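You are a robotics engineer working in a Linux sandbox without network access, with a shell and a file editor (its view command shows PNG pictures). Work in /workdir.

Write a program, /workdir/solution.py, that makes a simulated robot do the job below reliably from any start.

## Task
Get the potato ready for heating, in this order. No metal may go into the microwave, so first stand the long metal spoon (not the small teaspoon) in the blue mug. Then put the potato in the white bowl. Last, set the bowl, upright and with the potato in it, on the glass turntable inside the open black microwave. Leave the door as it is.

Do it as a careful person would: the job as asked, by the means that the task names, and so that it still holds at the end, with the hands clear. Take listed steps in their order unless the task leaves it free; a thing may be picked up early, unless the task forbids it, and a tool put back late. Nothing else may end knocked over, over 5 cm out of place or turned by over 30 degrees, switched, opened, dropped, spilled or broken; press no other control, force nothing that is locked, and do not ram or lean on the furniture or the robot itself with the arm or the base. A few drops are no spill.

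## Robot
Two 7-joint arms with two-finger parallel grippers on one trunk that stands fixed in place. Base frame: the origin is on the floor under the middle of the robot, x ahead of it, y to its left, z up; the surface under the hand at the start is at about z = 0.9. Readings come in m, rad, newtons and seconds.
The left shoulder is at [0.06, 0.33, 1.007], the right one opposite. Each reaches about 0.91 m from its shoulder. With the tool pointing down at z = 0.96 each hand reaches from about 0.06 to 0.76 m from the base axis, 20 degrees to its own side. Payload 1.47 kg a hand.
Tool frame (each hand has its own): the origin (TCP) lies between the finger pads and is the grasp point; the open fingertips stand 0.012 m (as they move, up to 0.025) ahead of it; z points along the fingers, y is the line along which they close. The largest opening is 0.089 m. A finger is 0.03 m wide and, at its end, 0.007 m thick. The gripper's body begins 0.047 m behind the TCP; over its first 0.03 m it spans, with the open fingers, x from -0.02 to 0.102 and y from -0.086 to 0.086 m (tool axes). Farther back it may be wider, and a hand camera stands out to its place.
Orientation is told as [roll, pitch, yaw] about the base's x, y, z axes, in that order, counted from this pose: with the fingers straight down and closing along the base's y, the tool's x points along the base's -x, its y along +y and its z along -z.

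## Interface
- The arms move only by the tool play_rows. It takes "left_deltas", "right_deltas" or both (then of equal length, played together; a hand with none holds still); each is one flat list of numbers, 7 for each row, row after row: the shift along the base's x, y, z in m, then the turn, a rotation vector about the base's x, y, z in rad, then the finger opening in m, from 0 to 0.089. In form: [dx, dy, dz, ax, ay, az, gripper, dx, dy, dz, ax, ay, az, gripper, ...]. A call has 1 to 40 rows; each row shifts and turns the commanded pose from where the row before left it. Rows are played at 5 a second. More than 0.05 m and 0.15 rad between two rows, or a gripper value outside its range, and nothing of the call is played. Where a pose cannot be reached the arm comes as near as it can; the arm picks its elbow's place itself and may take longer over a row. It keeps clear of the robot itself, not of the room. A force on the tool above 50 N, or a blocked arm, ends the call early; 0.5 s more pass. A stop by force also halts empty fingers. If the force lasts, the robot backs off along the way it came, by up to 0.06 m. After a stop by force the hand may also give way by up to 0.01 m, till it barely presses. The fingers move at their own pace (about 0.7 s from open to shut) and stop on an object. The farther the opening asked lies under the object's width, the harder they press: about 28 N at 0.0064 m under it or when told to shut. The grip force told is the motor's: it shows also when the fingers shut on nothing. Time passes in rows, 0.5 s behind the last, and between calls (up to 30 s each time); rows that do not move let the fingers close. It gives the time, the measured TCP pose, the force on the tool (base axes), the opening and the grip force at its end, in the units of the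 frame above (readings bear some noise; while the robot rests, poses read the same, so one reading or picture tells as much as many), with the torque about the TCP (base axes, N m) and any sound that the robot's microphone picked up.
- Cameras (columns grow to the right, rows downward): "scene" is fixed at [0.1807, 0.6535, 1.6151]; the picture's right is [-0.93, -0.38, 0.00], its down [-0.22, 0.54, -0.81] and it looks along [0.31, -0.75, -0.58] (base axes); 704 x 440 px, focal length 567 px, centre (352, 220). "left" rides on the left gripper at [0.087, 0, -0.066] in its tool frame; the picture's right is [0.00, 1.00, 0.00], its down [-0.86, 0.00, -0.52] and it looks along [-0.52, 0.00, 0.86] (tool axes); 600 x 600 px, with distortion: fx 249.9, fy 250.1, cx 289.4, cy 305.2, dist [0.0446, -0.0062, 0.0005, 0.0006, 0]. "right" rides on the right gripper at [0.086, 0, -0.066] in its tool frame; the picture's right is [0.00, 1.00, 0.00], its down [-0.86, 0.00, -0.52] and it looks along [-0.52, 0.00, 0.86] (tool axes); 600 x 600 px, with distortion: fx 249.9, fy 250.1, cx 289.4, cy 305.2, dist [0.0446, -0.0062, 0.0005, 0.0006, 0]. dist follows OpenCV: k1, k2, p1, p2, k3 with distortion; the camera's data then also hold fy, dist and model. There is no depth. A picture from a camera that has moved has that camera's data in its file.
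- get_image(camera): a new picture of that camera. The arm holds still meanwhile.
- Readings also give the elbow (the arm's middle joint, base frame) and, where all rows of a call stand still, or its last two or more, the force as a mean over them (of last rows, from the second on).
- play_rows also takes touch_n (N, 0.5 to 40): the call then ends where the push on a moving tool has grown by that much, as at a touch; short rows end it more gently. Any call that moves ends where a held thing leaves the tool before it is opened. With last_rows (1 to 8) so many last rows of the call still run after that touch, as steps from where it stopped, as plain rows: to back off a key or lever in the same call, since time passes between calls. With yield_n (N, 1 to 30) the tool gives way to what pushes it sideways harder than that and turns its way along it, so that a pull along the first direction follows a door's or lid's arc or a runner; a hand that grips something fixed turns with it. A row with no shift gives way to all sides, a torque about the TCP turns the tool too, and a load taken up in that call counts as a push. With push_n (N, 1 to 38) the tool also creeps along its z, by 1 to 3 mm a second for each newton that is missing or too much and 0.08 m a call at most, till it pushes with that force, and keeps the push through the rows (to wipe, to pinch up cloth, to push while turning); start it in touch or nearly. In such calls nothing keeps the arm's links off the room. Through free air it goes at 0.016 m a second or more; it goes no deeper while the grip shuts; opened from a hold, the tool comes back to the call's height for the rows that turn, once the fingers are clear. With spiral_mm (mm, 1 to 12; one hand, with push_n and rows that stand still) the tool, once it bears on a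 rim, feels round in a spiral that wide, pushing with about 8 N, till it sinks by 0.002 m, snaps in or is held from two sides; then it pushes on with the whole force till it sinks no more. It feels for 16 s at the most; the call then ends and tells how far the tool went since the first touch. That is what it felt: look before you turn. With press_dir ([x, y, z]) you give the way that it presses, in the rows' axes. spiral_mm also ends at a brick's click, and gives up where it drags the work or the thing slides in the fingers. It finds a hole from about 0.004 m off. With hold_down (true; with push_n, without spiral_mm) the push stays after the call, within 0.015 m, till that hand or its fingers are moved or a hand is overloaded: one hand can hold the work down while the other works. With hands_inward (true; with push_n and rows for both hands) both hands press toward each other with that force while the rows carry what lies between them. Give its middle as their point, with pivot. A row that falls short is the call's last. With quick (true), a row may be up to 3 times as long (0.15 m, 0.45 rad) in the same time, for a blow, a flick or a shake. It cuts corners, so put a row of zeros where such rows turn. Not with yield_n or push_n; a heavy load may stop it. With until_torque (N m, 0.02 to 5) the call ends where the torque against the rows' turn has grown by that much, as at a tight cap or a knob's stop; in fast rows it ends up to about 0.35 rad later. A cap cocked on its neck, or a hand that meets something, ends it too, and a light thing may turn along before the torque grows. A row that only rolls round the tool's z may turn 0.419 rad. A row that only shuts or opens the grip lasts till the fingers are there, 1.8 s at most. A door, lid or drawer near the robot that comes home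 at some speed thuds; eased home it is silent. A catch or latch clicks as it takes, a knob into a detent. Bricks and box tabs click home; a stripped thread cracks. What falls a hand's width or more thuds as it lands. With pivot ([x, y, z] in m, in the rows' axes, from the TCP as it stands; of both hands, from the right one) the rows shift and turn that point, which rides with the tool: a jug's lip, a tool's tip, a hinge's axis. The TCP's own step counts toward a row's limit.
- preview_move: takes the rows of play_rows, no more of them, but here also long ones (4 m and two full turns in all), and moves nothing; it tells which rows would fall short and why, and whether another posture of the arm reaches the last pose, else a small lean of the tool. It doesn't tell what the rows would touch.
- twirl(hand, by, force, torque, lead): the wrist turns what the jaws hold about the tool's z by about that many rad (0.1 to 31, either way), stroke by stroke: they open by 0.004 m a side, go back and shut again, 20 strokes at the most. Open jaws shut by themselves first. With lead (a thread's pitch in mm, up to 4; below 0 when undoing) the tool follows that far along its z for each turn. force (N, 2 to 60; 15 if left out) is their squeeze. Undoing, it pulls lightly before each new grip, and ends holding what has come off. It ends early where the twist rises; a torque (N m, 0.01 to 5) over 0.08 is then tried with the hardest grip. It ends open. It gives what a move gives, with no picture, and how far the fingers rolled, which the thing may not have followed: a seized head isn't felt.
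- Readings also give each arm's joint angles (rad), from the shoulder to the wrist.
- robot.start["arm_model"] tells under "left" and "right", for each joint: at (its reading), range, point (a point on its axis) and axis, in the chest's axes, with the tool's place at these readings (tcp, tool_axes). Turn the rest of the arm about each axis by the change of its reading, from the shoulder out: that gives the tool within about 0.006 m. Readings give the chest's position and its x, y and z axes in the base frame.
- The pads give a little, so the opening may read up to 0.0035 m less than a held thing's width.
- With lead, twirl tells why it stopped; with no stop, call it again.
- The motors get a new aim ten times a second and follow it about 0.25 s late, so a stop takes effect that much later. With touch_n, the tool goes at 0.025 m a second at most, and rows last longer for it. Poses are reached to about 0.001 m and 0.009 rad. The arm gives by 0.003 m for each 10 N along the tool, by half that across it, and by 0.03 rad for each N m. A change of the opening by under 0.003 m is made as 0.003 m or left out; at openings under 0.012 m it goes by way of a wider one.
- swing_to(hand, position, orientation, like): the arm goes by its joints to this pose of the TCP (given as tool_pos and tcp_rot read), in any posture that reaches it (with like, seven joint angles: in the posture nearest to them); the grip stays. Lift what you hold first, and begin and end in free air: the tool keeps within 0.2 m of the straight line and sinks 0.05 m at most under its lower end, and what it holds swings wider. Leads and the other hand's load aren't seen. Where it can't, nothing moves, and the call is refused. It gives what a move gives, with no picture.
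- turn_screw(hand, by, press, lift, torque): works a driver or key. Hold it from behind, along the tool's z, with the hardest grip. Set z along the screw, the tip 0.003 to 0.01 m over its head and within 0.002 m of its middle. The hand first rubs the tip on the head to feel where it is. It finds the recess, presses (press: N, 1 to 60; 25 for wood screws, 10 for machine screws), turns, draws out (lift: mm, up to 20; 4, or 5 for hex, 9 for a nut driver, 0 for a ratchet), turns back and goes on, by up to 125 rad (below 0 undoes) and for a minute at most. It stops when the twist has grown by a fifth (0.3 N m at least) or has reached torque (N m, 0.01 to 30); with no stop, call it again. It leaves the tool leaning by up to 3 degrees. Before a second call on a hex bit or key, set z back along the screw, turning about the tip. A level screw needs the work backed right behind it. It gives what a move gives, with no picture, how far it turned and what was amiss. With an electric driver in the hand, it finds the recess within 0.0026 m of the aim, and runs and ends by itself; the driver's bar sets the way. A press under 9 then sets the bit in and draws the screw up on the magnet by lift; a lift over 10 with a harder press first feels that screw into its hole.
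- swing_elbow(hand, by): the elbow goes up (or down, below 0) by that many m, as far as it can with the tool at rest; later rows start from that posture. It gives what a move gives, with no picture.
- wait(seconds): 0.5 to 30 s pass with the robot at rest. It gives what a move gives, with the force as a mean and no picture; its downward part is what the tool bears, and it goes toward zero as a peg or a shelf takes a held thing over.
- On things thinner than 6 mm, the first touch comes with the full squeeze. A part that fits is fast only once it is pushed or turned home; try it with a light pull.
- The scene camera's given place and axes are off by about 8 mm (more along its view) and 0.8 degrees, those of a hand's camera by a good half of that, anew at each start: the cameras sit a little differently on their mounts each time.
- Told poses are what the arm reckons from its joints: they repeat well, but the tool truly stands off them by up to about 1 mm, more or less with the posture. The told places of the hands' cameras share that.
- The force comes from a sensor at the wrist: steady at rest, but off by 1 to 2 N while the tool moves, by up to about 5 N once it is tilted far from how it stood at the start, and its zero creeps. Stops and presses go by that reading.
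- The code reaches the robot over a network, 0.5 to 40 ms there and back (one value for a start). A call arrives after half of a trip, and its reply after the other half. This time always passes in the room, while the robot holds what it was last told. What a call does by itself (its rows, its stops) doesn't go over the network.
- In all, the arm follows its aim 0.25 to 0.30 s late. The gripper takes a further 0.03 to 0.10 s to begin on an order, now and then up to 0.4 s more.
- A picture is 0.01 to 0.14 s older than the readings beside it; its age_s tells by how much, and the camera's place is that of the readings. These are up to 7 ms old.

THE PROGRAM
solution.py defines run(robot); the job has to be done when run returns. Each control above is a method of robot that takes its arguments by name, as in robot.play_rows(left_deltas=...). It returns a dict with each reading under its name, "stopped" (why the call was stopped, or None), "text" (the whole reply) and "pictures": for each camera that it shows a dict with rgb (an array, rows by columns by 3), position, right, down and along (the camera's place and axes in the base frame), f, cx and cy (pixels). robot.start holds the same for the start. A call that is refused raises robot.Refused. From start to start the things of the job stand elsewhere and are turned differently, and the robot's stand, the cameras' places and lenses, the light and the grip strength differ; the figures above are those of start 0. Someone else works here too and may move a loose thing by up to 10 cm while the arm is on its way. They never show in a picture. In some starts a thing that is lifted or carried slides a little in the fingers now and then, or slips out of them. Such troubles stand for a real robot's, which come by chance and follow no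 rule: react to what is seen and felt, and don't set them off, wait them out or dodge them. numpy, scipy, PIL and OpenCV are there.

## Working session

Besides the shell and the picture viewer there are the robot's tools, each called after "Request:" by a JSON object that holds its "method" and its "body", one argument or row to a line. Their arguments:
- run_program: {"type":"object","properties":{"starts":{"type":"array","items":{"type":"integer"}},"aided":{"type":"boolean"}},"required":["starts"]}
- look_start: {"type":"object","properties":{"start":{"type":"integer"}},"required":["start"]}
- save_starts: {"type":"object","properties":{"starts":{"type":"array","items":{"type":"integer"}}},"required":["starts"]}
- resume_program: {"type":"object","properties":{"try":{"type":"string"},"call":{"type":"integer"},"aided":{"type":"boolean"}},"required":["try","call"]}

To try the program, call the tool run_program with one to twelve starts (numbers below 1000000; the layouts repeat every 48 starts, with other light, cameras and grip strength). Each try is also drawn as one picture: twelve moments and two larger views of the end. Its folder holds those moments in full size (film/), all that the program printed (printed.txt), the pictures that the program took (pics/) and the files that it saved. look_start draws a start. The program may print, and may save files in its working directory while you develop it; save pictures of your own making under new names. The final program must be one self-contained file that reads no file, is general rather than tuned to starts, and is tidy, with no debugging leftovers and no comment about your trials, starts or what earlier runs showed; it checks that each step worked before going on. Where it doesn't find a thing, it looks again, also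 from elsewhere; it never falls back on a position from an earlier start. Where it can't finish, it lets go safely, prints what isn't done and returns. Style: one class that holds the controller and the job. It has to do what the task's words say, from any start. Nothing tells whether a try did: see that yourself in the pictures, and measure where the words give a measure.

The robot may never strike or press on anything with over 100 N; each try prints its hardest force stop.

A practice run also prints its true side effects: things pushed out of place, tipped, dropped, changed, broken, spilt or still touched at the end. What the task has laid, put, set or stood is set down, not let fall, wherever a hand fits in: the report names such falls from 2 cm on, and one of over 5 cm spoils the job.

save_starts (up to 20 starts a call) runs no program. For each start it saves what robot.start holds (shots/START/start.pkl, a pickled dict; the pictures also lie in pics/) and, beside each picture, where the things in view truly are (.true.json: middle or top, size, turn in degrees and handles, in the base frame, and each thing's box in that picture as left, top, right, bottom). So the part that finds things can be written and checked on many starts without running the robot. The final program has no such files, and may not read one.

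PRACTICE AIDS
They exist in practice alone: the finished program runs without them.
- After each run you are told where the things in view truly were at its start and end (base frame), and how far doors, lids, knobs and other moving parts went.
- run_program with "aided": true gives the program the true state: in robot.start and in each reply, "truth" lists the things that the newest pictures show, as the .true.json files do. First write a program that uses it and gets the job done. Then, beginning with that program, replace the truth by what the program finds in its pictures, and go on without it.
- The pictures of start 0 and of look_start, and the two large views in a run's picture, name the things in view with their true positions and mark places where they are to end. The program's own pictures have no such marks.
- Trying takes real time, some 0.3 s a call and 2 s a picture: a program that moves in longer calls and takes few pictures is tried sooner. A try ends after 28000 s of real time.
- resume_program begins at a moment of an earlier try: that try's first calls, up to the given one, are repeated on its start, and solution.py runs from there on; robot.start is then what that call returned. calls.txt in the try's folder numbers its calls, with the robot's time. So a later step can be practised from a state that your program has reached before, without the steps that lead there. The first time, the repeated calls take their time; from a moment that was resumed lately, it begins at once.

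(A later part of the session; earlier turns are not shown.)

```bash
cd /workdir && sed -n 1,260p src/d_job.py
```

```text
    def start_on(self, plans):
        """Go to the first pose of the best plan that the arm can carry out; give that plan, or None."""
        rated = []
        for plan in sorted(plans, key=lambda plan: -plan.merit)[:40]:
            posture = self.best_posture("right", plan.poses, plan.ends)
            if posture is not None:
                rated.append((plan.merit + posture.merit, plan))
            if len(rated) == 4:
                break
        return next((plan for _, plan in sorted(rated, key=lambda pair: -pair[0]) if self.go_to(plan.poses, ends=plan.ends)), None)

    def close_in(self, planner, name):
        """Hover over a thing until a look from there shows it where the plan has it; give that plan."""
        plan = None
        for _ in range(5):
            plans = planner()
            near = [new for new in plans if plan and new.kind == plan.kind and norm(new.poses[0][0] - plan.poses[0][0]) < 0.02]
            if near and self.room_for(near[0].poses, ends=near[0].ends) > 0.004:
                return near[0]
            plan = self.start_on(plans)
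            if plan is None:
                break
            if self.watch(name) == np.inf:
                raise Setback(f"the {name} is no longer where it was")
        raise Setback(f"there is no free way to the {name}")

    def grip(self, name, widths, points, above, way_back):
        """Shut the fingers on a thing that should be of a width in this range."""
        self.sightings = None
        width = self.set_fingers(0.0)
        if not widths[0] < width < widths[1]:
            self.set_fingers(min(WIDE, width + 0.03), 3)
            self.follow([above], touch_n=8)
            raise Setback(f"the fingers have missed the {name}")
        pose = joined(inverse(self.pose()), self.at.pop(name))
        self.held = Record(name=name, width=width, pose=pose, first_pose=pose, points=points, way_back=way_back)

    def as_held(self, poses):
        """These poses of the hand, corrected for how far the held thing has slid since it was gripped."""
        return [joined(joined(pose, self.held.first_pose), inverse(self.held.pose)) for pose in poses]

    def settle(self, load):
        """Lower the hand bit by bit until it bears clearly less than this load."""
        for _ in range(10):
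            if self.state["right_force"][2] < load + 1.2:
                self.follow([raised(self.pose(), -0.0015)])

    def release(self, by):
        """Open the fingers gently by so much, and note where the thing is left."""
        held, self.held = self.held, None
        self.at[held.name] = joined(self.pose(), held.pose)
        self.set_fingers(min(WIDE, held.width + by), 4)

    def set_back(self):
        """Set what the hand holds down where it was taken from, or else below the hand."""
        *way, down = self.as_held(self.held.way_back)
        if self.held.name == "bowl" or self.go_to([*way, down]):
            self.follow(way, 0.06)
        else:
            down = at_height(self.pose()[0], COUNTER + 0.03), self.pose()[1]
        load = self.state["right_force"][2]
        self.follow([raised(down, -0.025)], touch_n=3)
        self.settle(load)
        self.release(0.016)

    # ------------------------------------------------------------ looking

    def look(self, hand="right"):
        tool = self.pose(hand)
        hidden = hand_parts(self.state[hand + "_opening"])
        if hand == "right" and self.held and self.held.name == "potato":
            hidden.append(placed(1.15 * self.held.points, self.held.pose))
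        view = view_of(self.robot.get_image(camera=hand)["pictures"][hand], self.mounts[hand], [placed(part, tool) for part in hidden])
        if self.spoon_in is not None:
            view.blocks = list(self.solids(hand, ["counter", "mug handle"]).items())
        return view

    def places_for(self, name, step, z):
        """Places on the free counter where a thing may be: near where it was, if that is known."""
        places = floor_grid((0.17, 0.85), (-0.65, 0.35), step, z)
        x, y, _ = placed(places, inverse(self.at["oven"])).T
        free = np.min([solid(at_height(places, COUNTER + 0.03)) for solid in self.oven_solids().values()], axis=0) > 0.015
        free &= (x < OVEN_FRONT) & ((x < -0.56) | (y < 0.25))
        return places[free & (apart(places, self.at[name][0]) < 0.14)] if name in self.at else places[free]

    def poses_for(self, name):
        if name == "spoon":
            return upright_poses(self.places_for(name, 0.005, COUNTER + 0.009), range(0, 360, 4))
        if name != "potato":
            return upright_poses(self.places_for(name, 0.006, COUNTER))
        places = self.places_for(name, 0.01, COUNTER + POTATO_HALF[2])
        if "bowl" in self.at:
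            places[apart(places, self.at["bowl"][0]) < 0.06, 2] += BOWL_FLOOR
        return upright_poses(places, (0, 45, 90, 135))

    def find(self, name, views, poses=None):
        """Look for a thing in the views. Tell True if it is found, False if it is gone, None if they do not tell."""
        fits = search(views, name, self.poses_for(name) if poses is None else poses)
        stay = fitted(views, name, self.at[name]) if name in self.at else None
        good = [fit for fit in fits + [stay] if fit and fit.share > SHAPES[name].needed and fit.seen > 0.55]
        if not good:
            return False if stay is None or stay.seen > 0.5 and stay.share < 0.4 else None
        best = max(good, key=lambda fit: fit.share + 0.1 * fit.seen + 0.05 * (fit is stay))
        moved = stay is None or apart(best.pose[0], self.at[name][0]) > 0.012
        self.at[name] = best.pose
        if name == "oven":
            self.at[name] = at_height(best.pose[0], 0), turn(UP, heading_at(best.pose))
        elif name == "mug" and moved:
            self.handle = mug_handle(views, best.pose[0])
        if self.sightings is not None and name in ("oven", "bowl", "mug"):
            self.sightings += [Record(name=name, edges=part, pose=self.at[name]) for part in best.edges]
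        return True

    def find_spoon(self, views):
        """Look for the spoon in the bowl, in the mug and on the counter; tell whether it is found."""
        self.at.pop("spoon", None)
        if "bowl" in self.at and not self.bowl_is_in() and self.find("spoon", views[:1], spoon_in_bowl(self.at["bowl"][0])):
            self.spoon_in = "bowl"
        elif "mug" in self.at and self.find_spoon_in_mug(views) > 0.57:
            self.spoon_in = "mug"
        else:
            self.at.pop("spoon", None)
            self.spoon_in = "counter" if self.find("spoon", views[:1]) else None
        return "spoon" in self.at

    def find_spoon_in_mug(self, views):
        """Note the likeliest way for the spoon to lean in the mug; tell how well that shows."""
        poses = spoon_in_mug(self.at["mug"][0])
        shown, rod = np.sum([handle_likeness(view, self.at["mug"][0], poses) for view in views], axis=0)
        best = np.argmax(rod / (shown + 0.3))
        self.at["spoon"] = poses[0][best], poses[1][best]
        return rod[best] / (shown[best] + 0.3)

    def find_held_spoon(self, view):
        """Measure how the spoon lies between the fingers; tell how far its tip is from where it was thought to be."""
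        blank_out(view, self.at["mug"][0] + ring(MUG_RADIUS - 0.0015, 36) + MUG_HEIGHT * UP, 0.008)
        tool = self.pose()
        thought = joined(tool, self.held.pose)

        def shift(fit):
            return norm(placed(SPOON_TIP, fit.pose) - placed(SPOON_TIP, thought))

        fits = search([view], "held spoon", slid_poses(tool, self.held.first_pose), 10) + [fitted([view], "held spoon", thought)]
        best = max(fits, key=lambda fit: fit.share - min(0.15, 5 * shift(fit)))
        if best.share < SHAPES["held spoon"].needed:
            return np.inf
        self.held.pose = joined(inverse(tool), best.pose)
        return shift(best)

    def find_held_bowl(self):
        """Measure how the bowl hangs in the fingers; tell whether it has slid."""
        view, tool = self.look(), self.pose()
        thought = joined(tool, self.held.pose)
        best = max((fitted([view], "held bowl", pose) for pose in [thought] + sagged_poses(tool, self.held.first_pose)),
                   key=lambda fit: fit.share)
        slid = best.share > SHAPES["held bowl"].needed and norm(best.pose[0] - thought[0]) > 0.006
        if slid:
            self.held.pose = joined(inverse(tool), best.pose)
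        return slid

    def adjust_mounts(self):
        """Work out how the cameras sit on their mounts, such that their sightings of the same things agree."""
        used = [seen for seen in self.sightings if apart(seen.pose[0], self.at[seen.name][0]) < 0.02]
        names, start = sorted({seen.name for seen in used}), dict(self.at)

        def errors(values):
            for mount, steps in zip(self.mounts.values(), values.reshape(-1, 6)):
                mount[:] = steps * MOUNT_DOUBT
            for name, steps in zip(names, values.reshape(-1, 6)[2:]):
                self.at[name] = nudged(start[name], steps * SHAPES[name].play * [1, 1, 0, 0, 0, 1])
            return np.concatenate([misses(seen.edges, self.at[seen.name]) * seen.edges.weights for seen in used] + [1.5 * values])

        first = np.concatenate([mount / MOUNT_DOUBT for mount in self.mounts.values()] + [np.zeros(6 * len(names))])
        errors(optimize.least_squares(errors, first, loss="soft_l1", f_scale=1.5, max_nfev=15).x)

    def get_ready(self):
        """Put the left camera over the counter, out of the right arm's way, and find the microwave."""
        if not self.go_to([(np.array([0.30, 0.33, 1.36]), hand_axes(-80, 22))], hand="left"):
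            raise Setback("the left arm cannot get out of the way")
        poses = upright_poses(floor_grid((0.7, 1.1), (-0.6, 0.1), 0.013, 0), range(-45, 21, 5))
        for y, heading in ((-0.17, 0), (-0.2, -20), (-0.1, 20)):
            if "oven" not in self.at and self.go_to([(np.array([0.42, y, 1.27]), hand_axes(heading, 30))]):
                view = self.look()
                if self.find("oven", [view], poses):
                    self.find("bowl", [view])
        if "oven" not in self.at:
            raise Setback("the microwave is not to be seen")
        for roll in (40, -40):
            ahead = hand_axes(self.inward(), 30)
            if self.go_to([(self.in_oven(-0.38, 0, COUNTER + 0.27), turn(ahead @ [-0.52, 0, 0.86], roll) @ ahead)]):
                self.find("oven", [self.look()], poses)
                self.adjust_mounts()

    def survey(self):
        """Look over the counter until all the things are found, from further places if need be."""
        missing = {"bowl", "mug", "potato", "spoon"} - ({"bowl", "potato"} if self.bowl_is_in() else set())
        for x, y in ((-0.53, 0), (-0.56, 0.14), (-0.5, -0.12), (-0.38, 0), (-0.62, 0)):
            places = [(self.in_oven(x, y, COUNTER + 0.37) + 0.1 * level(heading), hand_axes(heading, tilt))
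                      for heading, tilt in ((0, -12), (180, -20))]
            if self.start_on([Record(merit=0, poses=[pose], ends=None) for pose in places]) is None:
                continue
            views = [self.look(), self.look("left")]
            for name in ("bowl", "mug", "potato"):
                if name in missing and self.find(name, views[:1]):
                    missing.remove(name)
                elif name in missing:
                    self.at.pop(name, None)
            if self.sightings is not None:
                self.sightings += [Record(name=name, edges=fit.edges[0], pose=fit.pose) for name in ("bowl", "mug") if name in self.at
                                   for fit in [fitted(views[1:], name, self.at[name])] if fit.share > 0.6]
                self.adjust_mounts()
            if "mug" in self.at:
                self.handle = mug_handle(views, self.at["mug"][0])
            if "spoon" in missing and self.find_spoon(views):
                missing.remove("spoon")
            if not missing:
                return
        raise Setback("not to be found: the " + " and the ".join(sorted(missing)))

    def watch(self, wanted):
        """Look with both cameras where the things are; tell how far the wanted one has moved, infinity if it is gone."""
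        views, before = [self.look(), self.look("left")], dict(self.at)
        found = {name: self.find(name, views) for name in ("bowl", "mug", "potato")
                 if name in self.at and not (name == "potato" and self.potato_is_in())}
        if self.sightings is not None:
            self.adjust_mounts()
        moved = {name for name in found if apart(self.at[name][0], before[name][0]) > 0.01}
        if self.held and self.held.name == "spoon":
            if placed(SPOON_TIP, joined(self.pose(), self.held.pose))[2] > COUNTER + MUG_HEIGHT:
                self.find_held_spoon(views[0])
        elif self.spoon_in == "mug" and "mug" in moved:
            self.find_spoon_in_mug(views)
        elif wanted == "spoon":
            found["spoon"] = self.find("spoon", views[:1], spoon_in_bowl(self.at["bowl"][0]) if self.spoon_in == "bowl" else None)
        if found.get(wanted) is False or "bowl" in moved and self.held is None:
            return np.inf
        return apart(self.at[wanted][0], before[wanted][0])

    def potato_is_in(self):
        return "potato" in self.at and "bowl" in self.at and apart(self.at["potato"][0], self.at["bowl"][0]) < 0.045

    def bowl_is_in(self, within=-OVEN_FRONT):
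        return "bowl" in self.at and apart(self.at["bowl"][0], self.in_oven(0, 0)) < within

    # ------------------------------------------------------------ the spoon

    def spoon_plans(self):
        along = self.at["spoon"][1][:, 0]
        slope, plans = np.degrees(np.arcsin(along[2])), []
        for tilt, roll in itertools.product((0, -12, 12), (0, 15, -15, 28, -28)):
            r = turn(along, roll) @ hand_axes(heading_of(along), slope - 33 + tilt)
            p = placed(-0.007 * UP, self.at["spoon"]) - 0.005 * r[:, 2]
            p[2] += max(0, COUNTER + 0.002 - placed(hand_points(0.01), (p, r))[:, 2].min())
            poses = [drawn_back((p, r), 0.08), (p, r), (p + 0.1 * UP - 0.02 * level(heading_of(along)), r)]
            gap = self.tool_gap(hand_points(0.04), poses, ["spoon", "counter"])
            if gap > 0.004:
                merit = min(gap, 0.012) - 0.0002 * (abs(tilt) + abs(roll))
                plans.append(Record(kind=(tilt, roll), merit=merit, poses=poses, ends=None))
        return plans
```

```bash
cd /workdir && sed -n 261,500p src/d_job.py; cat src/x_dev.py; cat src/build_dev.sh; cat dev/sum.py
```

```text
    def mug_plans(self):
        """Ways to bring the held spoon head first into the mug, so that it leans as it will come to rest."""
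        tip, own = placed(SPOON_TIP, self.held.pose), axes(self.held.pose[1][:, 0], np.array([0, 1.0, 0]))
        spoon, shut, slack = placed(self.held.points, self.held.pose), hand_points(0.01), hand_points(0.04)
        plans = []
        for heading, (side, lean, cost) in itertools.product(range(-30, 211, 15), MUG_LEANS):
            def pose(lean, offset, z):
                way = level(heading + side)
                r = axes(UP + np.tan(np.radians(lean)) * way, level(heading + 90)) @ own.T
                return self.at["mug"][0] + offset * way + z * UP - r @ tip, r
            poses = [pose(lean / 3, 0, MUG_HEIGHT + 0.06), pose(lean / 3, 0, MUG_HEIGHT + 0.018),
                     pose(lean / 2, -0.0001 * lean, 0.05), pose(lean, -0.0005 * lean, MUG_FLOOR)]
            away = raised(drawn_back(poses[-1], 0.06), 0.02)
            gap = min(self.tool_gap(shut, poses), self.tool_gap(slack, [poses[-1], away]),
                      self.tool_gap(spoon, poses, ["mug", "mug handle", "counter"]) + 0.01)
            if gap > 0.008:
                merit = min(gap, 0.025) - cost - 0.00006 * abs(heading - 105)
                plans.append(Record(kind=(heading, side), merit=merit, poses=poses + [away], ends=None))
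        return plans

    def stand_spoon(self):
        self.set_fingers(0.04)
        above, grasp, lifted = self.close_in(self.spoon_plans, "spoon").poses
        self.follow([above, drawn_back(grasp, 0.03)])
        self.follow([grasp], touch_n=4)
        self.grip("spoon", (0.002, 0.02), spoon_points(18), above, [lifted, grasp])
        self.follow([lifted], 0.08)
        self.find_held_spoon(self.look())
        for attempt in range(4):
            above, over, half, down, away = self.close_in(self.mug_plans, "mug").poses
            self.follow([above, over], 0.08)
            if attempt > 1 or self.find_held_spoon(self.look()) < 0.015:
                self.follow([half, down, raised(down, -0.008)], touch_n=2.5)
                if self.watch("mug") < 0.012 and self.pose()[0][2] < down[0][2] + 0.025:
                    break
            self.follow([over, above], 0.06)
        else:
            raise Setback("the spoon does not go into the mug")
        self.release(0.028)
        self.spoon_in = "mug"
        self.follow([away], 0.06)

    # ------------------------------------------------------------ the potato

    def potato_plans(self):
        wide, plans = hand_points(WIDE), []
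        for flip, off, tilt, roll in itertools.product((0, 180), (0, 12, -12, 24, -24), (0, 15, -15, 28, -28), (0, 12, -12, 22, -22)):
            heading = heading_at(self.at["potato"]) + flip + off
            grasp = self.at["potato"][0] + (0.008 + 0.0002 * abs(roll)) * UP, hand_axes(heading, tilt, roll)
            poses = [drawn_back(grasp, 0.09), grasp, raised(grasp, 0.095)]
            gap = min(self.tool_gap(wide, poses, ["potato", "counter"]), self.tool_gap(wide, [grasp], ["potato"]) + 0.01)
            if gap > 0.004:
                merit = min(gap, 0.02) - 0.0003 * (abs(off) + abs(roll)) - 0.0002 * abs(tilt)
                plans.append(Record(kind=(flip, off, tilt, roll), merit=merit, poses=poses, ends=None))
        return plans

    def laying_plans(self):
        """Ways to lay the held potato in the bowl, best with its flat side to where the bowl will be gripped."""
        holding, plans = hand_points(0.078), []
        tilt = np.degrees(np.arcsin(self.held.pose[1][2, 0]) * np.sign(-self.held.pose[1][0, 0]))
        for flip, off in itertools.product((0, 180), (0, 30, -30, 60, -60, 90)):
            r = hand_axes(self.inward() + flip + off, tilt)
            down = self.at["bowl"][0] + (BOWL_FLOOR + POTATO_HALF[2]) * UP - r @ (self.held.pose[0] * [1, 0, 1]), r
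            poses = [raised(down, 0.09), down]
            gap = self.tool_gap(holding, poses, ["bowl", "counter"])
            if gap > 0.008:
                merit = min(gap, 0.02) - 0.0001 * abs(off) - 0.001 * norm(turn_between(self.pose()[1], r))
                plans.append(Record(kind=(flip, off), merit=merit, poses=poses, ends=None))
        return plans

    def fill_bowl(self):
        above, grasp, lifted = self.close_in(self.potato_plans, "potato").poses
        self.follow([above, drawn_back(grasp, 0.045)])
        self.follow([grasp], touch_n=4)
        self.grip("potato", (0.045, 0.082), SHAPES["potato"].points[::3], above, [lifted, grasp])
        self.follow([lifted], 0.08)
        for _ in range(3):
            over, down = self.close_in(self.laying_plans, "bowl").poses
            self.follow([over, raised(down, 0.07)])
            self.follow([raised(down, -0.012)], touch_n=2.5)
            if self.watch("bowl") < 0.015 and self.pose()[0][2] < down[0][2] + 0.03:
                break
            self.follow([over], 0.06)
        else:
            raise Setback("the potato does not go into the bowl")
        self.release(0.014)
        self.follow([over], 0.06)

    # ------------------------------------------------------------ the bowl

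    @staticmethod
    def rim_hold(foot, side, heading, off=0.0):
        """The pose with the bowl's wall between the fingers, on its left (1) or right (-1) side, or so far off it."""
        wall = turn([1, 0, 0], -side * RIM_FLARE) @ UP
        sine, cosine = np.sin(np.radians(RIM_PITCH)), np.cos(np.radians(RIM_PITCH))
        r = axes(cosine * level(0) - sine * wall, -sine * level(0) - cosine * wall)
        p = [0, side * RIM_OUT, RIM_UP] + off * unit(wall - r[:, 2])
        return joined((foot, turn(UP, heading)), (p, r))

    def oven_poses(self, side):
        """The hand's way with the bowl from before the microwave to the turntable's front, and out without it."""
        entry = self.inward() + side * RIM_ENTRY
        stations = [(PORCH, COUNTER + CARRY, 0), (PORCH, TURNTABLE + 0.035, 0), (-0.095, TURNTABLE + 0.035, 0),
                    (-0.071, TURNTABLE + 0.012, 0), (-0.07, TURNTABLE, 0), (-0.074, TURNTABLE, 0.06), (-0.16, TURNTABLE, 0.07)]
        return [self.rim_hold(self.in_oven(x, 0, z), side, entry, off) for x, z, off in stations]

    def bowl_plans(self):
        """Ways to grip the bowl's rim and carry it to the front of the microwave, low if nothing is in the way."""
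        foot, porch, plans = self.at["bowl"][0], self.in_oven(PORCH, 0, COUNTER), []
        ends = {side: self.postures_before(self.oven_poses(side)) for side in (1, -1)}
        for side, off, height in itertools.product((1, -1), range(-120, 121, 15), (CARRY, 0.11)):
            entry = self.inward() + side * RIM_ENTRY
            above, grasp = self.rim_hold(foot, side, entry + off, 0.07), self.rim_hold(foot, side, entry + off)
            carry = [self.rim_hold(foot + share * (porch - foot) + height * UP, side, entry + (1 - share) * off)
                     for share in np.linspace(0, 1, 7)] + self.oven_poses(side)[:1]
            load = np.vstack([hand_points(0.016), placed(lathe(BOWL_PROFILE[::2] + BOWL_PROFILE[-1:], 20) + foot, inverse(grasp))])
            gap = min(self.tool_gap(hand_points(RIM_OPENING), [above, grasp], ["bowl", "potato", "counter"]),
                      self.tool_gap(load, [grasp] + carry, ["bowl", "potato", "counter"]))
            if gap > 0.006:
                beside = self.tool_gap(hand_points(RIM_OPENING), [grasp], ["bowl", "counter"])
                merit = min(gap, 0.025) + 2 * min(beside, 0.001) - 0.00003 * abs(off) - 0.002 * side - 0.1 * height
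                plans.append(Record(kind=(side, off, height), merit=merit, poses=[above, grasp, *carry], ends=ends[side]))
        return plans

    def load_oven(self):
        self.set_fingers(RIM_OPENING)
        plan = self.close_in(self.bowl_plans, "bowl")
        above, grasp, *carry = plan.poses
        self.follow([above])
        self.follow([grasp], touch_n=4)
        self.grip("bowl", (0.003, 0.024), lathe(BOWL_PROFILE, 20), above, [carry[0], grasp])
        del self.at["potato"]
        self.follow(carry[:1], 0.04)
        self.find_held_bowl()
        self.follow(self.as_held(carry), 0.1)
        self.put_bowl_in(*self.oven_poses(plan.kind[0]))

    def put_bowl_in(self, porch, high, mouth, low, down, off, out):
        self.held.way_back = [porch, raised(porch, -CARRY)]
        self.find_held_bowl()
        if not self.free_the_elbow(self.as_held([high, mouth, low, down, off, out])):
            raise Setback("the arm cannot reach into the microwave")
        self.held.way_back.insert(0, high)
        self.bowl_left = True
        self.follow(self.as_held([high, (high[0] + 0.085 * level(self.inward()), high[1])]), 0.08)
        self.find_held_bowl()
        for _ in range(5):
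            way, load = self.as_held([mouth, low, raised(down, -0.012)]), self.state["right_force"][2]
            if self.tool_gap(hand_points(self.held.width), way, ["turntable"]) < 0.001 or self.room_for(way) < 0.003:
                raise Setback("the bowl hangs too crooked to go into the microwave")
            self.follow(way, touch_n=3)
            if not self.find_held_bowl() and apart(self.pose()[0], way[-1][0]) < 0.008:
                break
        else:
            raise Setback("the bowl catches on its way in")
        self.settle(load)
        self.release(0.016)
        p, r = self.pose()
        self.follow([(p + off[0] - down[0], r)], touch_n=4)
        self.follow([(p + out[0] - down[0], r)], 0.08)

    def look_into_oven(self):
        """Note where the bowl stands in the microwave and whether the potato shows in it; tell whether it is there."""
        places = placed(floor_grid((-0.14, 0.07), (-0.08, 0.08), 0.003, TURNTABLE), self.at["oven"])
        self.at.pop("potato", None)
        for x, z in ((-0.24, 0.265), (-0.3, 0.24)):
            if self.go_to([(self.in_oven(x, 0, COUNTER + z), hand_axes(self.inward(), 35))]):
                view = self.look()
                best = max(search([view], "rim", upright_poses(places), 8), key=lambda fit: fit.share, default=None)
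                if best and best.share > SHAPES["rim"].needed:
                    self.at["bowl"] = at_height(best.pose[0], TURNTABLE), best.pose[1]
                    if potato_shows(view, self.at["bowl"][0]):
                        self.at["potato"] = raised(self.at["bowl"], BOWL_FLOOR + POTATO_HALF[2])
                        return True
        return self.bowl_is_in()

    def centre_bowl(self):
        """Slide the bowl to the turntable's middle, with both fingertips against its rim."""
        foot, goal = self.at["bowl"][0], self.in_oven(-0.003, 0)
        heading = self.inward() + np.clip((heading_of(goal - foot) - self.inward() + 180) % 360 - 180, -25, 25)
        r, way = hand_axes(heading, 62), level(heading)
        touch = foot + (BOWL_HEIGHT - 0.003) * UP - 0.07 * way - 0.0226 * r[:, 2]
        before, near, pushed = ((touch + along * way, r) for along in (-0.09, -0.02, (goal - foot) @ way))
        self.set_fingers(0.05)
        if not self.go_to([before, near, pushed]):
            raise Setback("there is no free way to push the bowl")
        self.follow([near])
        self.follow([pushed], touch_n=10)
        self.follow([before], 0.08)

    # ------------------------------------------------------------ the job as a whole

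    def open_steps(self):
        """The steps that are left as things were last seen, in their order, each with what it has to bring about."""
        steps = [(self.spoon_in == "mug", self.stand_spoon, "the spoon is not in the mug"),
                 (self.potato_is_in(), self.fill_bowl, "the potato is not in the bowl"),
                 (self.bowl_is_in(), self.load_oven, "the bowl is not in the microwave"),
                 (self.bowl_is_in(0.012), self.centre_bowl, "the bowl is not on the turntable's middle")]
        return [(step, lack) for done, step, lack in steps if not done]

    def attempt(self, step):
        """Carry out a step; tell whether it ran to its end."""
        try:
            step()
            return True
        except (Setback, self.robot.Refused) as setback:
            print(f"Setback: {setback}")
            return False

    def take_stock(self):
        """See where everything is."""
        if "oven" not in self.at:
            self.get_ready()
        self.set_fingers(WIDE)
        if self.bowl_left:
            self.at.pop("bowl", None)
            self.look_into_oven()
        self.survey()

    def run(self):
        for _ in range(ROUNDS):
            if not self.attempt(self.take_stock):
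                continue
            if not self.open_steps():
                print("Done: the spoon stands in the mug, and the bowl with the potato on the turntable.")
                return
            if not self.attempt(self.open_steps()[0][0]):
                for _ in range(3):
                    if self.held:
                        self.attempt(self.set_back)
        self.attempt(self.back_off)
        print("Not done: " + "; ".join(lack for _, lack in self.open_steps()))


# ------------------------------------------------------------ dev
import pickle, time as _time
LOG = open('log.txt', 'w', buffering=1)


class Dev(PotatoJob):
    count = 0
    truth = {}

    def note(self, *what):
        print(f"{self.state['time']:6.1f}", *what, file=LOG)

    def where(self):
        s = self.state
        return f"p={s['right_tool_pos']} F={s['right_force']} o={s['right_opening']}"

    def take(self, reply, feeling=False):
        extra = [l for l in reply['text'].split('\n') if l and not l.startswith(('left', 'right', 'time', 'chest', 'truth', 'stopped'))]
        self.state = reply
        if reply['stopped'] or extra:
            self.note('STOP', str(reply['stopped'])[:60], [e[:150] for e in extra], self.where())
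        PotatoJob.take(self, reply, feeling)

    def look(self, hand="right"):
        import sys
        tag = sys._getframe(1).f_code.co_name.replace('_', '')
        if tag.startswith('<'): tag = sys._getframe(2).f_code.co_name.replace('_', '')
        real, me = self.robot, self

        class Spy:
            def get_image(self, camera):
                r = real.get_image(camera=camera)
                me.count += 1
                pic = dict(r['pictures'][hand]); pic['rgb'] = cv2.imencode('.png', pic['rgb'])[1]
                pickle.dump({'pic': pic, 'truth': r.get('truth', []), 'last': {k: v for k, v in me.state.items() if k not in ('pictures', 'truth', 'text')},
                             'at': me.at, 'mounts': me.mounts, 'held': me.held, 'handle': me.handle, 'spoon_in': me.spoon_in}, open(f'p{me.count:02d}_{tag}_{hand}.pkl', 'wb'))
                me.note(f'look p{me.count:02d}', tag, hand)
                for t in r.get('truth', []):
                    c = np.array(t.get('centre', t.get('top', [0, 9, 0])), float)
                    n = {'microwave cavity': 'oven', 'cereal bowl': 'bowl'}.get(t['name'], t['name'])
                    if n in ('oven', 'bowl', 'mug', 'potato', 'spoon') and c[1] < 0.5:
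                        if n == 'mug': c = c - 0.018 * level(t['yaw'])
                        old = me.truth.get(n)
                        if old is None or norm(old[0] - c) > 0.003: me.note('   TRUTH', n, c.round(3), t['yaw'], t.get('tilt'))
                        me.truth[n] = (c, t['yaw'])
                        if n == 'spoon':
                            s = np.radians(90 - abs(90 - t['tilt']))
                            me.truth['tip'] = (c + 0.0945 * (np.cos(s) * level(t['yaw']) - np.sin(s) * UP), 0)
                return r
        self.robot = Spy()
        try:
            return PotatoJob.look(self, hand)
        finally:
            self.robot = real

    def err(self, name, pose):
        if name not in self.truth: return f'at {pose[0].round(3)} {heading_at(pose):.0f}'
        c, yaw = self.truth[name]
        if name == 'tip': return f'e={apart(placed(SPOON_TIP, pose), c) * 1000:.0f}'
        if name == 'spoon': return f'e={norm(placed(np.array([-0.0555, 0, 0]), pose) - c) * 1000:.0f}'
        return f'e={apart(pose[0], c) * 1000:.1f}' + (f' a={(self.handle - yaw + 180) % 360 - 180:.0f}' if name == 'mug' else f' a={(heading_at(pose) - yaw + 90) % 180 - 90:.0f}' if name == 'potato' else '')

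    def find(self, name, views, poses=None):
        global fitted
        real, fits = fitted, []
        def spy(*a):
            fits.append(real(*a)); return fits[-1]
        fitted = spy
        try: result = PotatoJob.find(self, name, views, poses)
        finally: fitted = real
        own = [f for f in fits if name in self.at and norm(f.pose[0] - self.at[name][0]) < 0.012]
        show = lambda fs: '%.2f/%.2f' % max([(f.share, f.seen) for f in fs], default=(0, 0))
        self.note('  find', name, result, show(own), 'other', show([f for f in fits if not any(f is o for o in own)]), self.err(name, self.at[name]) if name in self.at else '')
        return result

    def find_spoon_in_mug(self, views):
        score = PotatoJob.find_spoon_in_mug(self, views)
        self.note(f'  find in mug {score:.2f}', self.err('spoon', self.at['spoon']))
        return score

    def find_held_spoon(self, view):
        before = placed(SPOON_TIP, self.held.pose)
        result = PotatoJob.find_held_spoon(self, view)
        pose = joined(self.pose(), self.held.pose)
        self.note(f'  find held {fitted([view], "held spoon", pose).share:.2f} tip moved', ((placed(SPOON_TIP, self.held.pose) - before) * 1000).round(), self.err('tip', pose))
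        return result

    def adjust_mounts(self):
        PotatoJob.adjust_mounts(self)
        self.note('  mounts', *[np.r_[m[:3] * 1000, np.degrees(m[3:])].round(1).tolist() for m in self.mounts.values()], *[n + ' ' + self.err(n, self.at[n]) for n in ('oven', 'bowl', 'mug') if n in self.at])

    def start_on(self, plans):
        t = _time.process_time()
        plan = PotatoJob.start_on(self, plans)
        if plan is None or hasattr(plan, 'kind'): self.note('plan', len(plans), plan and (plan.kind, round(float(plan.merit), 4)), f'cpu {_time.process_time() - t:.1f}')
        return plan

    def attempt(self, step):
        self.note('STEP', step.__name__)
        try:
            step()
            return True
        except (Setback, self.robot.Refused) as setback:
            self.note('SETBACK', str(setback)[:150], self.where()); print('Setback', step.__name__, str(setback)[:60])
            return False

    def look_into_oven(self):
        r = PotatoJob.look_into_oven(self)
        self.note('  in oven', r, 'potato' in self.at, r and self.err('bowl', self.at['bowl']))
        return r

    def find_held_bowl(self):
        global fitted
        real, fits = fitted, []
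        def spy(*a):
            fits.append(real(*a)); return fits[-1]
        fitted = spy
        try: result = PotatoJob.find_held_bowl(self)
        finally: fitted = real
        pose = joined(self.pose(), self.held.pose); b = max(fits, key=lambda f: f.share); c = self.truth.get('bowl', [np.zeros(3)])[0]
        self.note(f'  heldbowl {result} {b.share:.2f} tilt {np.degrees(np.arccos(b.pose[1][2, 2])):.0f} fit e={norm(placed(0.034 * UP, b.pose) - c) * 1000:.0f} kept e={norm(placed(0.034 * UP, pose) - c) * 1000:.0f}', self.where())
        return result

    def grip(self, name, *a):
        self.note('grip', name, self.where())
        PotatoJob.grip(self, name, *a)
        self.note('gripped', name, self.where())

    def release(self, by):
        self.note('release', self.held.name, self.where())
        PotatoJob.release(self, by)


def run(robot):
    job = Dev(robot)
    try:
        job.run()
    except Exception:
        import traceback
        traceback.print_exc(file=LOG); print(traceback.format_exc()[-400:])
    job.note('END cpu', round(_time.process_time()))
cd /workdir/src; cat a_head.py b_see.py c_motion.py d_job.py x_dev.py > ../solution.py
import sys,re,glob,numpy as np
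for d in sorted([d for a in sys.argv[1:] for d in glob.glob(a)],key=lambda d:(d.split('/')[-1][:3],int(d.split('start')[-1]))):
    L=open(d+'/log.txt').read().split('\n'); out=[]
    def mx(name):
        es=[float(m.group(1)) for l in L for m in [re.search(r'find '+name+r' True.* e=([\d.]+)',l)] if m][(3 if name=='oven' else 1 if name=='bowl' else 0):]
        sh=[float(m.group(1)) for l in L for m in [re.search(r'find '+name+r' True ([\d.]+)',l)] if m]
        ot=[float(m.group(1)) for l in L for m in [re.search(r'find '+name+r' .* other ([\d.]+)',l)] if m]
        return f"{name[0]}:{max(es,default=0):.0f}mm {min(sh,default=0):.2f}>{max(ot,default=0):.2f}"
    held=[l.split('held')[1].split() for l in L if 'find held' in l]
    steps=''.join({'stand_spoon':'S','fill_bowl':'P','load_oven':'B','centre_bowl':'C','take_stock':'.'}.get(l.split()[-1],'?') if 'STEP' in l else '!' if 'SETBACK' in l else '' for l in L)
    print(d.split('start')[-1],steps,*[mx(n) for n in('bowl','mug','potato','spoon')],'held',[h[0]+h[-1][1:] for h in held if h[-1].startswith('e=')],L[-2].split()[0]+'s')
    for l in L:
        if 'SETBACK' in l or 'Error' in l: print('     ',l[:120])
    for n in ('mug','potato','bowl'):
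        T=[(float(l.split()[0]),np.array(l.split('[')[1].split(']')[0].split(),float)) for l in L if 'TRUTH '+n in l]
        g=min([float(l.split()[0]) for l in L if 'grip '+n in l],default=1e9)
        for (t0,a),(t1,b) in zip(T,T[1:]):
            if t1<g: print('      MOVED',n,t1,a,b)
    print('      ',*[m.group(1)[0]+m.group(2)[0]+'%.0f'%(float(m.group(3))*1000-900)+('F'+m.group(4) if m.group(2)=='bowl' else '') for l in L for m in [re.search(r'(gripped|release) (\w+) p=\[.*?, .*?, (.*?)\] F=\[.*?, .*?, (.*?)\]',l)] if m],'tipmoved',*['%.0f'%np.linalg.norm(np.array(l.split('[')[1].split(']')[0].split(),float)) for l in L if 'find held' in l])
    print('       heldbowl',*[m.group(1)[0]+m.group(2)+'/'+m.group(3)+'°/'+m.group(4) for l in L for m in [re.search(r'heldbowl (\w+) ([\d.]+) tilt (\d+) fit e=(\d+)',l)] if m],'| oven',*[l.split('in oven')[1].replace('True','T').replace('False','F') for l in L if 'in oven' in l])
```

```bash
cd /workdir && cat dev/t_rim.py dev/job0.py dev/probe.sh; ls runs/020_start2044 | head -130 | tr '\n' ' '; diff <(cat src/a_head.py src/b_see.py src/c_motion.py src/d_job.py src/x_dev.py) solution.py && echo same
```

```text
from see import *
rows=[]
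for f in sorted(glob.glob('../runs/0[12]*/p*lookinto*')):
    if '2044/' in f and not 35<int(f.split('/p')[-1].split('_')[0])<38 and '/p26' not in f: continue
    d=pk.load(f); v=lv(f,d['mounts']['right']); c=tpos('bowl',v.T)
    if c is None: continue
    places = placed(floor_grid((-0.14, 0.07), (-0.08, 0.08), 0.003, TURNTABLE), d['at']["oven"])
    b=max(search([v],'rim',upright_poses(places),8),key=lambda x:x.share,default=None)
    e=placed(BOWL_HEIGHT*UP,b.pose)-c; rows.append([b.share,e@level(-16)*1000,e@level(74)*1000])
    if '2044/' in f or b.share<0.7: print(v.name,np.round(rows[-1],2),potato_shows(v,at_height(c,TURNTABLE)))
print(len(rows),np.percentile(rows,[0,10,50,90,100],axis=0).round(2))
import sys,pickle,glob,time; sys.path.insert(0,'/workdir/dev')
exec(''.join(open(f'/workdir/src/{n}.py').read() for n in ('a_head','b_see','c_motion','d_job')))
class Stub: pass
def job_at(f):
    f=glob.glob(f)[0]; d=pickle.load(open(f,'rb')); r=Stub(); r.start=pickle.load(open('/workdir/shots/0/start.pkl','rb'))
    J=PotatoJob(r); J.state=d['last']; J.at=d['at']; J.mounts=d['mounts']; J.handle=d.get('handle',0); J.held=d['held']; J.spoon_in=d['spoon_in']; J.sightings=None
    return J,d
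# usage: probe.sh probe.py state.pkl
cd /workdir/src; cat a_head.py b_see.py c_motion.py d_job.py x_dev.py > ../solution.py
python3 - "$2" >> ../solution.py <<'P'
import sys,pickle,glob
d=pickle.load(open(glob.glob('/workdir/'+sys.argv[1])[0],'rb')); print('STATE =',repr(pickle.dumps({k:d[k] for k in ('at','mounts','handle','held','spoon_in')})))
P
cat $1 >> ../solution.py
calls.txt film film.png log.txt p01_getready_right.pkl p02_getready_right.pkl p03_getready_right.pkl p04_survey_right.pkl p05_survey_left.pkl p06_watch_right.pkl p07_watch_left.pkl p08_standspoon_right.pkl p09_watch_right.pkl p100_survey_right.pkl p101_survey_left.pkl p102_survey_right.pkl p103_survey_left.pkl p104_lookintooven_right.pkl p105_lookintooven_right.pkl p106_survey_right.pkl p107_survey_left.pkl p108_survey_right.pkl p109_survey_left.pkl p10_watch_left.pkl p110_survey_right.pkl p111_survey_left.pkl p112_survey_right.pkl p113_survey_left.pkl p114_survey_right.pkl p115_survey_left.pkl p116_lookintooven_right.pkl p117_lookintooven_right.pkl p118_survey_right.pkl p119_survey_left.pkl p11_standspoon_right.pkl p120_survey_right.pkl p121_survey_left.pkl p122_survey_right.pkl p123_survey_left.pkl p124_survey_right.pkl p125_survey_left.pkl p126_survey_right.pkl p127_survey_left.pkl p128_lookintooven_right.pkl p129_lookintooven_right.pkl p12_watch_right.pkl p130_survey_right.pkl p131_survey_left.pkl p132_survey_right.pkl p133_survey_left.pkl p134_survey_right.pkl p135_survey_left.pkl p136_survey_right.pkl p137_survey_left.pkl p138_survey_right.pkl p139_survey_left.pkl p13_watch_left.pkl p140_lookintooven_right.pkl p141_lookintooven_right.pkl p142_survey_right.pkl p143_survey_left.pkl p144_survey_right.pkl p145_survey_left.pkl p146_survey_right.pkl p147_survey_left.pkl p148_survey_right.pkl p149_survey_left.pkl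 p14_survey_right.pkl p150_survey_right.pkl p151_survey_left.pkl p15_survey_left.pkl p16_watch_right.pkl p17_watch_left.pkl p18_watch_right.pkl p19_watch_left.pkl p20_watch_right.pkl p21_watch_left.pkl p22_survey_right.pkl p23_survey_left.pkl p24_watch_right.pkl p25_watch_left.pkl p26_lookintooven_right.pkl p27_lookintooven_right.pkl p28_survey_right.pkl p29_survey_left.pkl p30_watch_right.pkl p31_watch_left.pkl p32_lookintooven_right.pkl p33_lookintooven_right.pkl p34_survey_right.pkl p35_survey_left.pkl p36_survey_right.pkl p37_survey_left.pkl p38_survey_right.pkl p39_survey_left.pkl p40_survey_right.pkl p41_survey_left.pkl p42_survey_right.pkl p43_survey_left.pkl p44_lookintooven_right.pkl p45_lookintooven_right.pkl p46_survey_right.pkl p47_survey_left.pkl p48_survey_right.pkl p49_survey_left.pkl p50_survey_right.pkl p51_survey_left.pkl p52_survey_right.pkl p53_survey_left.pkl p54_survey_right.pkl p55_survey_left.pkl p56_lookintooven_right.pkl p57_lookintooven_right.pkl p58_survey_right.pkl p59_survey_left.pkl p60_survey_right.pkl p61_survey_left.pkl p62_survey_right.pkl p63_survey_left.pkl p64_survey_right.pkl p65_survey_left.pkl p66_survey_right.pkl p67_survey_left.pkl p68_lookintooven_right.pkl p69_lookintooven_right.pkl p70_survey_right.pkl p71_survey_left.pkl p72_survey_right.pkl p73_survey_left.pkl p74_survey_right.pkl same
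```

Request:
{"method": "run_program", "body": {
  "starts": [2044,16,11557,12614,13671,14728],
  "aided": true
}}

```text
start 2044: the program ran to its end; ended at 221 s after 121 calls; force stops 0; side effects: none; picture: runs/025_start2044/film.png
truly, at the start (base frame, m): spoon middle [0.475, -0.064, 0.959], turned -81.0 degrees; mug middle [0.365, 0.052, 0.947], turned -162.0 degrees; potato middle [0.274, -0.178, 0.926], turned -61.0 degrees; cereal bowl middle [0.48, -0.12, 0.934], turned -90.0 degrees; microwave cavity top [0.873, -0.28, 0.965], turned -106.0 degrees; microwave door middle [0.611, 0.012, 1.042], turned to 100.0 degrees (shut 0.0, open 100.0); phone charger middle [0.816, -0.088, 1.186], turned -16.0 degrees; bun top middle [0.601, 0.3, 0.95]; beef patty middle [0.601, 0.297, 0.928]; brown sauce bottle flip lid middle [0.83, 0.26, 1.1], turned to -0.0 degrees (shut 0.0, open 150.0); bun base middle [0.599, 0.3, 0.914]; burger plate middle [0.6, 0.3, 0.91], turned -90.0 degrees; wallet flap middle [0.878, -0.165, 1.186], turned to -0.0 degrees (shut 0.0, open 175.0); wallet middle [0.878, -0.165, 1.178], turned -105.0 degrees; sheet of kitchen paper middle [0.81, 0.115, 0.9], its own corners [[0.705, 0.215, 0.9], [0.705, 0.015, 0.9], [0.915, 0.015, 0.9], [0.915, 0.215, 0.9]], 100% lying open; tissue pack middle [0.828, -0.252, 1.185], turned -105.0 degrees
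truly, at the end (base frame, m): spoon middle [0.375, 0.032, 0.982], turned 77.0 degrees; mug middle [0.365, 0.052, 0.947], turned -162.0 degrees; cereal bowl middle [0.866, -0.276, 0.999], turned -148.0 degrees; microwave door middle [0.611, 0.012, 1.042], turned to 100.0 degrees (shut 0.0, open 100.0)
truly, parts that move: microwave door turns from 0 (shut) to 100 (open) degrees: 100 at the start, 100 to 100 on the way, 100 at the end; brown sauce bottle flip lid turns from 0 (shut) to 150 (open) degrees: -0 at the start, -0 to -0 on the way, -0 at the end; wallet flap turns from 0 (shut) to 175 (open) degrees: -0 at the start, -0 to -0 on the way, -0 at the end; thaw by time key slides from 0 (shut) to 1 (open) mm: -0 at the start, -0 to -0 on the way, -0 at the end; thaw by weight key slides from 0 (shut) to 1 (open) mm: -0 at the start, -0 to -0 on the way, -0 at the end; cook power key slides from 0 (shut) to 1 (open) mm: -0 at the start, -0 to -0 on the way, -0 at the end; ten sec key slides from 0 (shut) to 1 (open) mm: -0 at the start, -0 to -0 on the way, -0 at the end; weight down key slides from 0 (shut) to 1 (open) mm: -0 at the start, -0 to -0 on the way, -0 at the end
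Done: the spoon stands in the mug, and the bowl with the potato on the turntable.

start 16: the program ran to its end; ended at 222 s after 117 calls; force stops 0; side effects: none; picture: runs/025_start16/film.png
truly, at the start (base frame, m): spoon middle [0.475, -0.014, 0.959], turned -81.0 degrees; mug middle [0.347, 0.085, 0.947], turned 90.0 degrees; potato middle [0.246, -0.049, 0.926], turned 93.0 degrees; cereal bowl middle [0.48, -0.07, 0.934], turned -90.0 degrees; microwave cavity top [0.873, -0.23, 0.965], turned -106.0 degrees; microwave door middle [0.611, 0.062, 1.042], turned to 100.0 degrees (shut 0.0, open 100.0); bun top middle [0.601, 0.35, 0.95]; beef patty middle [0.601, 0.347, 0.928]; thaw by time key middle [0.652, -0.393, 1.101], slid to -0.0 (shut 0.0, open 0.001); bun base middle [0.599, 0.35, 0.914]; popcorn key middle [0.654, -0.389, 1.081], slid to -0.0 (shut 0.0, open 0.001); burger plate middle [0.6, 0.35, 0.91], turned -90.0 degrees; mixed vegetables key middle [0.654, -0.389, 1.065], slid to -0.0 (shut 0.0, open 0.001); ten min key middle [0.654, -0.388, 1.046], slid to -0.0 (shut 0.0, open 0.001); cook power key middle [0.648, -0.409, 1.031], slid to -0.0 (shut 0.0, open 0.001)
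truly, at the end (base frame, m): spoon middle [0.324, 0.081, 0.983], turned -31.0 degrees; mug middle [0.347, 0.085, 0.947], turned 90.0 degrees; potato middle [0.873, -0.229, 0.999], turned 116.0 degrees; cereal bowl middle [0.87, -0.229, 0.999], turned -143.0 degrees; microwave door middle [0.611, 0.062, 1.042], turned to 100.0 degrees (shut 0.0, open 100.0)
truly, parts that move: microwave door turns from 0 (shut) to 100 (open) degrees: 100 at the start, 100 to 100 on the way, 100 at the end; thaw by time key slides from 0 (shut) to 1 (open) mm: -0 at the start, -0 to -0 on the way, -0 at the end; popcorn key slides from 0 (shut) to 1 (open) mm: -0 at the start, -0 to -0 on the way, -0 at the end; mixed vegetables key slides from 0 (shut) to 1 (open) mm: -0 at the start, -0 to -0 on the way, -0 at the end; ten min key slides from 0 (shut) to 1 (open) mm: -0 at the start, -0 to -0 on the way, -0 at the end; cook power key slides from 0 (shut) to 1 (open) mm: -0 at the start, -0 to -0 on the way, -0 at the end; weight down key slides from 0 (shut) to 1 (open) mm: -0 at the start, -0 to -0 on the way, -0 at the end; burger carton lid turns from 0 (shut) to 150 (open) degrees: -0 at the start, -0 to -0 on the way, -0 at the end
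Done: the spoon stands in the mug, and the bowl with the potato on the turntable.

start 11557: the program ran to its end; ended at 207 s after 106 calls; force stops 0; side effects: none; picture: runs/025_start11557/film.png
truly, at the start (base frame, m): spoon middle [0.525, 0.036, 0.959], turned -81.0 degrees; mug middle [0.42, 0.15, 0.947], turned -77.0 degrees; potato middle [0.355, -0.018, 0.926], turned -67.0 degrees; cereal bowl middle [0.53, -0.02, 0.934], turned -90.0 degrees; microwave cavity top [0.923, -0.18, 0.965], turned -106.0 degrees; microwave door middle [0.661, 0.112, 1.042], turned to 100.0 degrees (shut 0.0, open 100.0)
truly, at the end (base frame, m): spoon middle [0.411, 0.194, 0.983], turned -74.0 degrees; mug middle [0.42, 0.15, 0.947], turned -77.0 degrees; potato middle [0.921, -0.177, 0.999], turned -75.0 degrees; cereal bowl middle [0.92, -0.179, 0.999], turned -152.0 degrees; microwave door middle [0.661, 0.112, 1.042], turned to 100.0 degrees (shut 0.0, open 100.0)
truly, parts that move: microwave door turns from 0 (shut) to 100 (open) degrees: 100 at the start, 100 to 100 on the way, 100 at the end; thaw by time key slides from 0 (shut) to 1 (open) mm: -0 at the start, -0 to -0 on the way, -0 at the end; thaw by weight key slides from 0 (shut) to 1 (open) mm: -0 at the start, -0 to -0 on the way, -0 at the end; popcorn key slides from 0 (shut) to 1 (open) mm: -0 at the start, -0 to -0 on the way, -0 at the end; baked potato key slides from 0 (shut) to 1 (open) mm: -0 at the start, -0 to -0 on the way, -0 at the end; mixed vegetables key slides from 0 (shut) to 1 (open) mm: -0 at the start, -0 to -0 on the way, -0 at the end; pizza key slides from 0 (shut) to 1 (open) mm: -0 at the start, -0 to -0 on the way, -0 at the end; hot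 drink key slides from 0 (shut) to 1 (open) mm: -0 at the start, -0 to -0 on the way, -0 at the end
Done: the spoon stands in the mug, and the bowl with the potato on the turntable.

start 12614: the program ran to its end; ended at 214 s after 118 calls; force stops 0; side effects: none; picture: runs/025_start12614/film.png
truly, at the start (base frame, m): spoon middle [0.525, -0.014, 0.959], turned -81.0 degrees; mug middle [0.428, 0.087, 0.947], turned 75.0 degrees; potato middle [0.334, -0.273, 0.926], turned 72.0 degrees; cereal bowl middle [0.53, -0.07, 0.934], turned -90.0 degrees; microwave cavity top [0.923, -0.23, 0.965], turned -106.0 degrees; microwave door middle [0.661, 0.062, 1.042], turned to 100.0 degrees (shut 0.0, open 100.0); thaw by time key middle [0.702, -0.394, 1.101], slid to -0.0 (shut 0.0, open 0.001); thaw by weight key middle [0.693, -0.424, 1.101], slid to -0.0 (shut 0.0, open 0.001); mixed vegetables key middle [0.704, -0.389, 1.065], slid to -0.0 (shut 0.0, open 0.001); ten min key middle [0.704, -0.389, 1.046], slid to -0.0 (shut 0.0, open 0.001); one min key middle [0.698, -0.409, 1.046], slid to -0.0 (shut 0.0, open 0.001)
truly, at the end (base frame, m): spoon middle [0.405, 0.089, 0.982], turned -44.0 degrees; mug middle [0.428, 0.087, 0.947], turned 75.0 degrees; potato middle [0.919, -0.228, 0.999], turned -72.0 degrees; cereal bowl middle [0.921, -0.229, 0.999], turned -150.0 degrees; microwave door middle [0.661, 0.062, 1.042], turned to 100.0 degrees (shut 0.0, open 100.0)
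truly, parts that move: microwave door turns from 0 (shut) to 100 (open) degrees: 100 at the start, 100 to 100 on the way, 100 at the end; thaw by time key slides from 0 (shut) to 1 (open) mm: -0 at the start, -0 to -0 on the way, -0 at the end; thaw by weight key slides from 0 (shut) to 1 (open) mm: -0 at the start, -0 to -0 on the way, -0 at the end; mixed vegetables key slides from 0 (shut) to 1 (open) mm: -0 at the start, -0 to -0 on the way, -0 at the end; ten min key slides from 0 (shut) to 1 (open) mm: -0 at the start, -0 to -0 on the way, -0 at the end; one min key slides from 0 (shut) to 1 (open) mm: -0 at the start, -0 to -0 on the way, -0 at the end; cook power key slides from 0 (shut) to 1 (open) mm: -0 at the start, -0 to -0 on the way, -0 at the end; weight down key slides from 0 (shut) to 1 (open) mm: -0 at the start, -0 to -0 on the way, -0 at the end
Done: the spoon stands in the mug, and the bowl with the potato on the turntable.

start 13671: the program ran to its end; ended at 342 s after 193 calls; force stops 0; side effects: none; picture: runs/025_start13671/film.png
truly, at the start (base frame, m): spoon middle [0.525, -0.014, 0.959], turned -81.0 degrees; mug middle [0.301, 0.106, 0.947], turned -164.0 degrees; potato middle [0.398, -0.238, 0.926], turned 20.0 degrees; cereal bowl middle [0.53, -0.07, 0.934], turned -90.0 degrees; microwave cavity top [0.923, -0.23, 0.965], turned -106.0 degrees; microwave door middle [0.661, 0.062, 1.042], turned to 100.0 degrees (shut 0.0, open 100.0)
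truly, at the end (base frame, m): spoon middle [0.312, 0.138, 0.984], turned -75.0 degrees; mug middle [0.301, 0.106, 0.947], turned -164.0 degrees; potato middle [0.921, -0.227, 0.999], turned -68.0 degrees; cereal bowl middle [0.918, -0.229, 0.999], turned -143.0 degrees; microwave door middle [0.661, 0.062, 1.042], turned to 100.0 degrees (shut 0.0, open 100.0)
truly, parts that move: microwave door turns from 0 (shut) to 100 (open) degrees: 100 at the start, 100 to 100 on the way, 100 at the end; thaw by time key slides from 0 (shut) to 1 (open) mm: -0 at the start, -0 to -0 on the way, -0 at the end; thaw by weight key slides from 0 (shut) to 1 (open) mm: -0 at the start, -0 to -0 on the way, -0 at the end; popcorn key slides from 0 (shut) to 1 (open) mm: -0 at the start, -0 to -0 on the way, -0 at the end; baked potato key slides from 0 (shut) to 1 (open) mm: -0 at the start, -0 to -0 on the way, -0 at the end; mixed vegetables key slides from 0 (shut) to 1 (open) mm: -0 at the start, -0 to -0 on the way, -0 at the end; hot drink key slides from 0 (shut) to 1 (open) mm: -0 at the start, -0 to -0 on the way, -0 at the end; pizza key slides from 0 (shut) to 1 (open) mm: -0 at the start, -0 to -0 on the way, -0 at the end
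Setback load_oven the bowl hangs too crooked to go into the microwave
Setback load_oven the bowl hangs too crooked to go into the microwave
Done: the spoon stands in the mug, and the bowl with the potato on the turntable.

start 14728: the program ran to its end; ended at 227 s after 131 calls; force stops 0; side effects: none; picture: runs/025_start14728/film.png
truly, at the start (base frame, m): spoon middle [0.525, -0.064, 0.959], turned -81.0 degrees; mug middle [0.32, -0.029, 0.947], turned 27.0 degrees; potato middle [0.326, -0.27, 0.926], turned -138.0 degrees; cereal bowl middle [0.53, -0.12, 0.934], turned -90.0 degrees; microwave cavity top [0.923, -0.28, 0.965], turned -106.0 degrees; microwave door middle [0.661, 0.012, 1.042], turned to 100.0 degrees (shut 0.0, open 100.0); bun top middle [0.651, 0.3, 0.95]
truly, at the end (base frame, m): spoon middle [0.297, -0.01, 0.983], turned -75.0 degrees; mug middle [0.32, -0.029, 0.947], turned 26.0 degrees; potato middle [0.92, -0.279, 0.999], turned 107.0 degrees; cereal bowl middle [0.92, -0.279, 0.999], turned -151.0 degrees; microwave door middle [0.661, 0.012, 1.042], turned to 100.0 degrees (shut 0.0, open 100.0)
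truly, parts that move: microwave door turns from 0 (shut) to 100 (open) degrees: 100 at the start, 100 to 100 on the way, 100 at the end; thaw by time key slides from 0 (shut) to 1 (open) mm: -0 at the start, -0 to -0 on the way, -0 at the end; popcorn key slides from 0 (shut) to 1 (open) mm: -0 at the start, -0 to -0 on the way, -0 at the end; mixed vegetables key slides from 0 (shut) to 1 (open) mm: -0 at the start, -0 to -0 on the way, -0 at the end; thaw by weight key slides from 0 (shut) to 1 (open) mm: -0 at the start, -0 to -0 on the way, -0 at the end; baked potato key slides from 0 (shut) to 1 (open) mm: -0 at the start, -0 to -0 on the way, -0 at the end; ten min key slides from 0 (shut) to 1 (open) mm: -0 at the start, -0 to -0 on the way, -0 at the end; hot drink key slides from 0 (shut) to 1 (open) mm: -0 at the start, -0 to -0 on the way, -0 at the end
Done: the spoon stands in the mug, and the bowl with the potato on the turntable.
```

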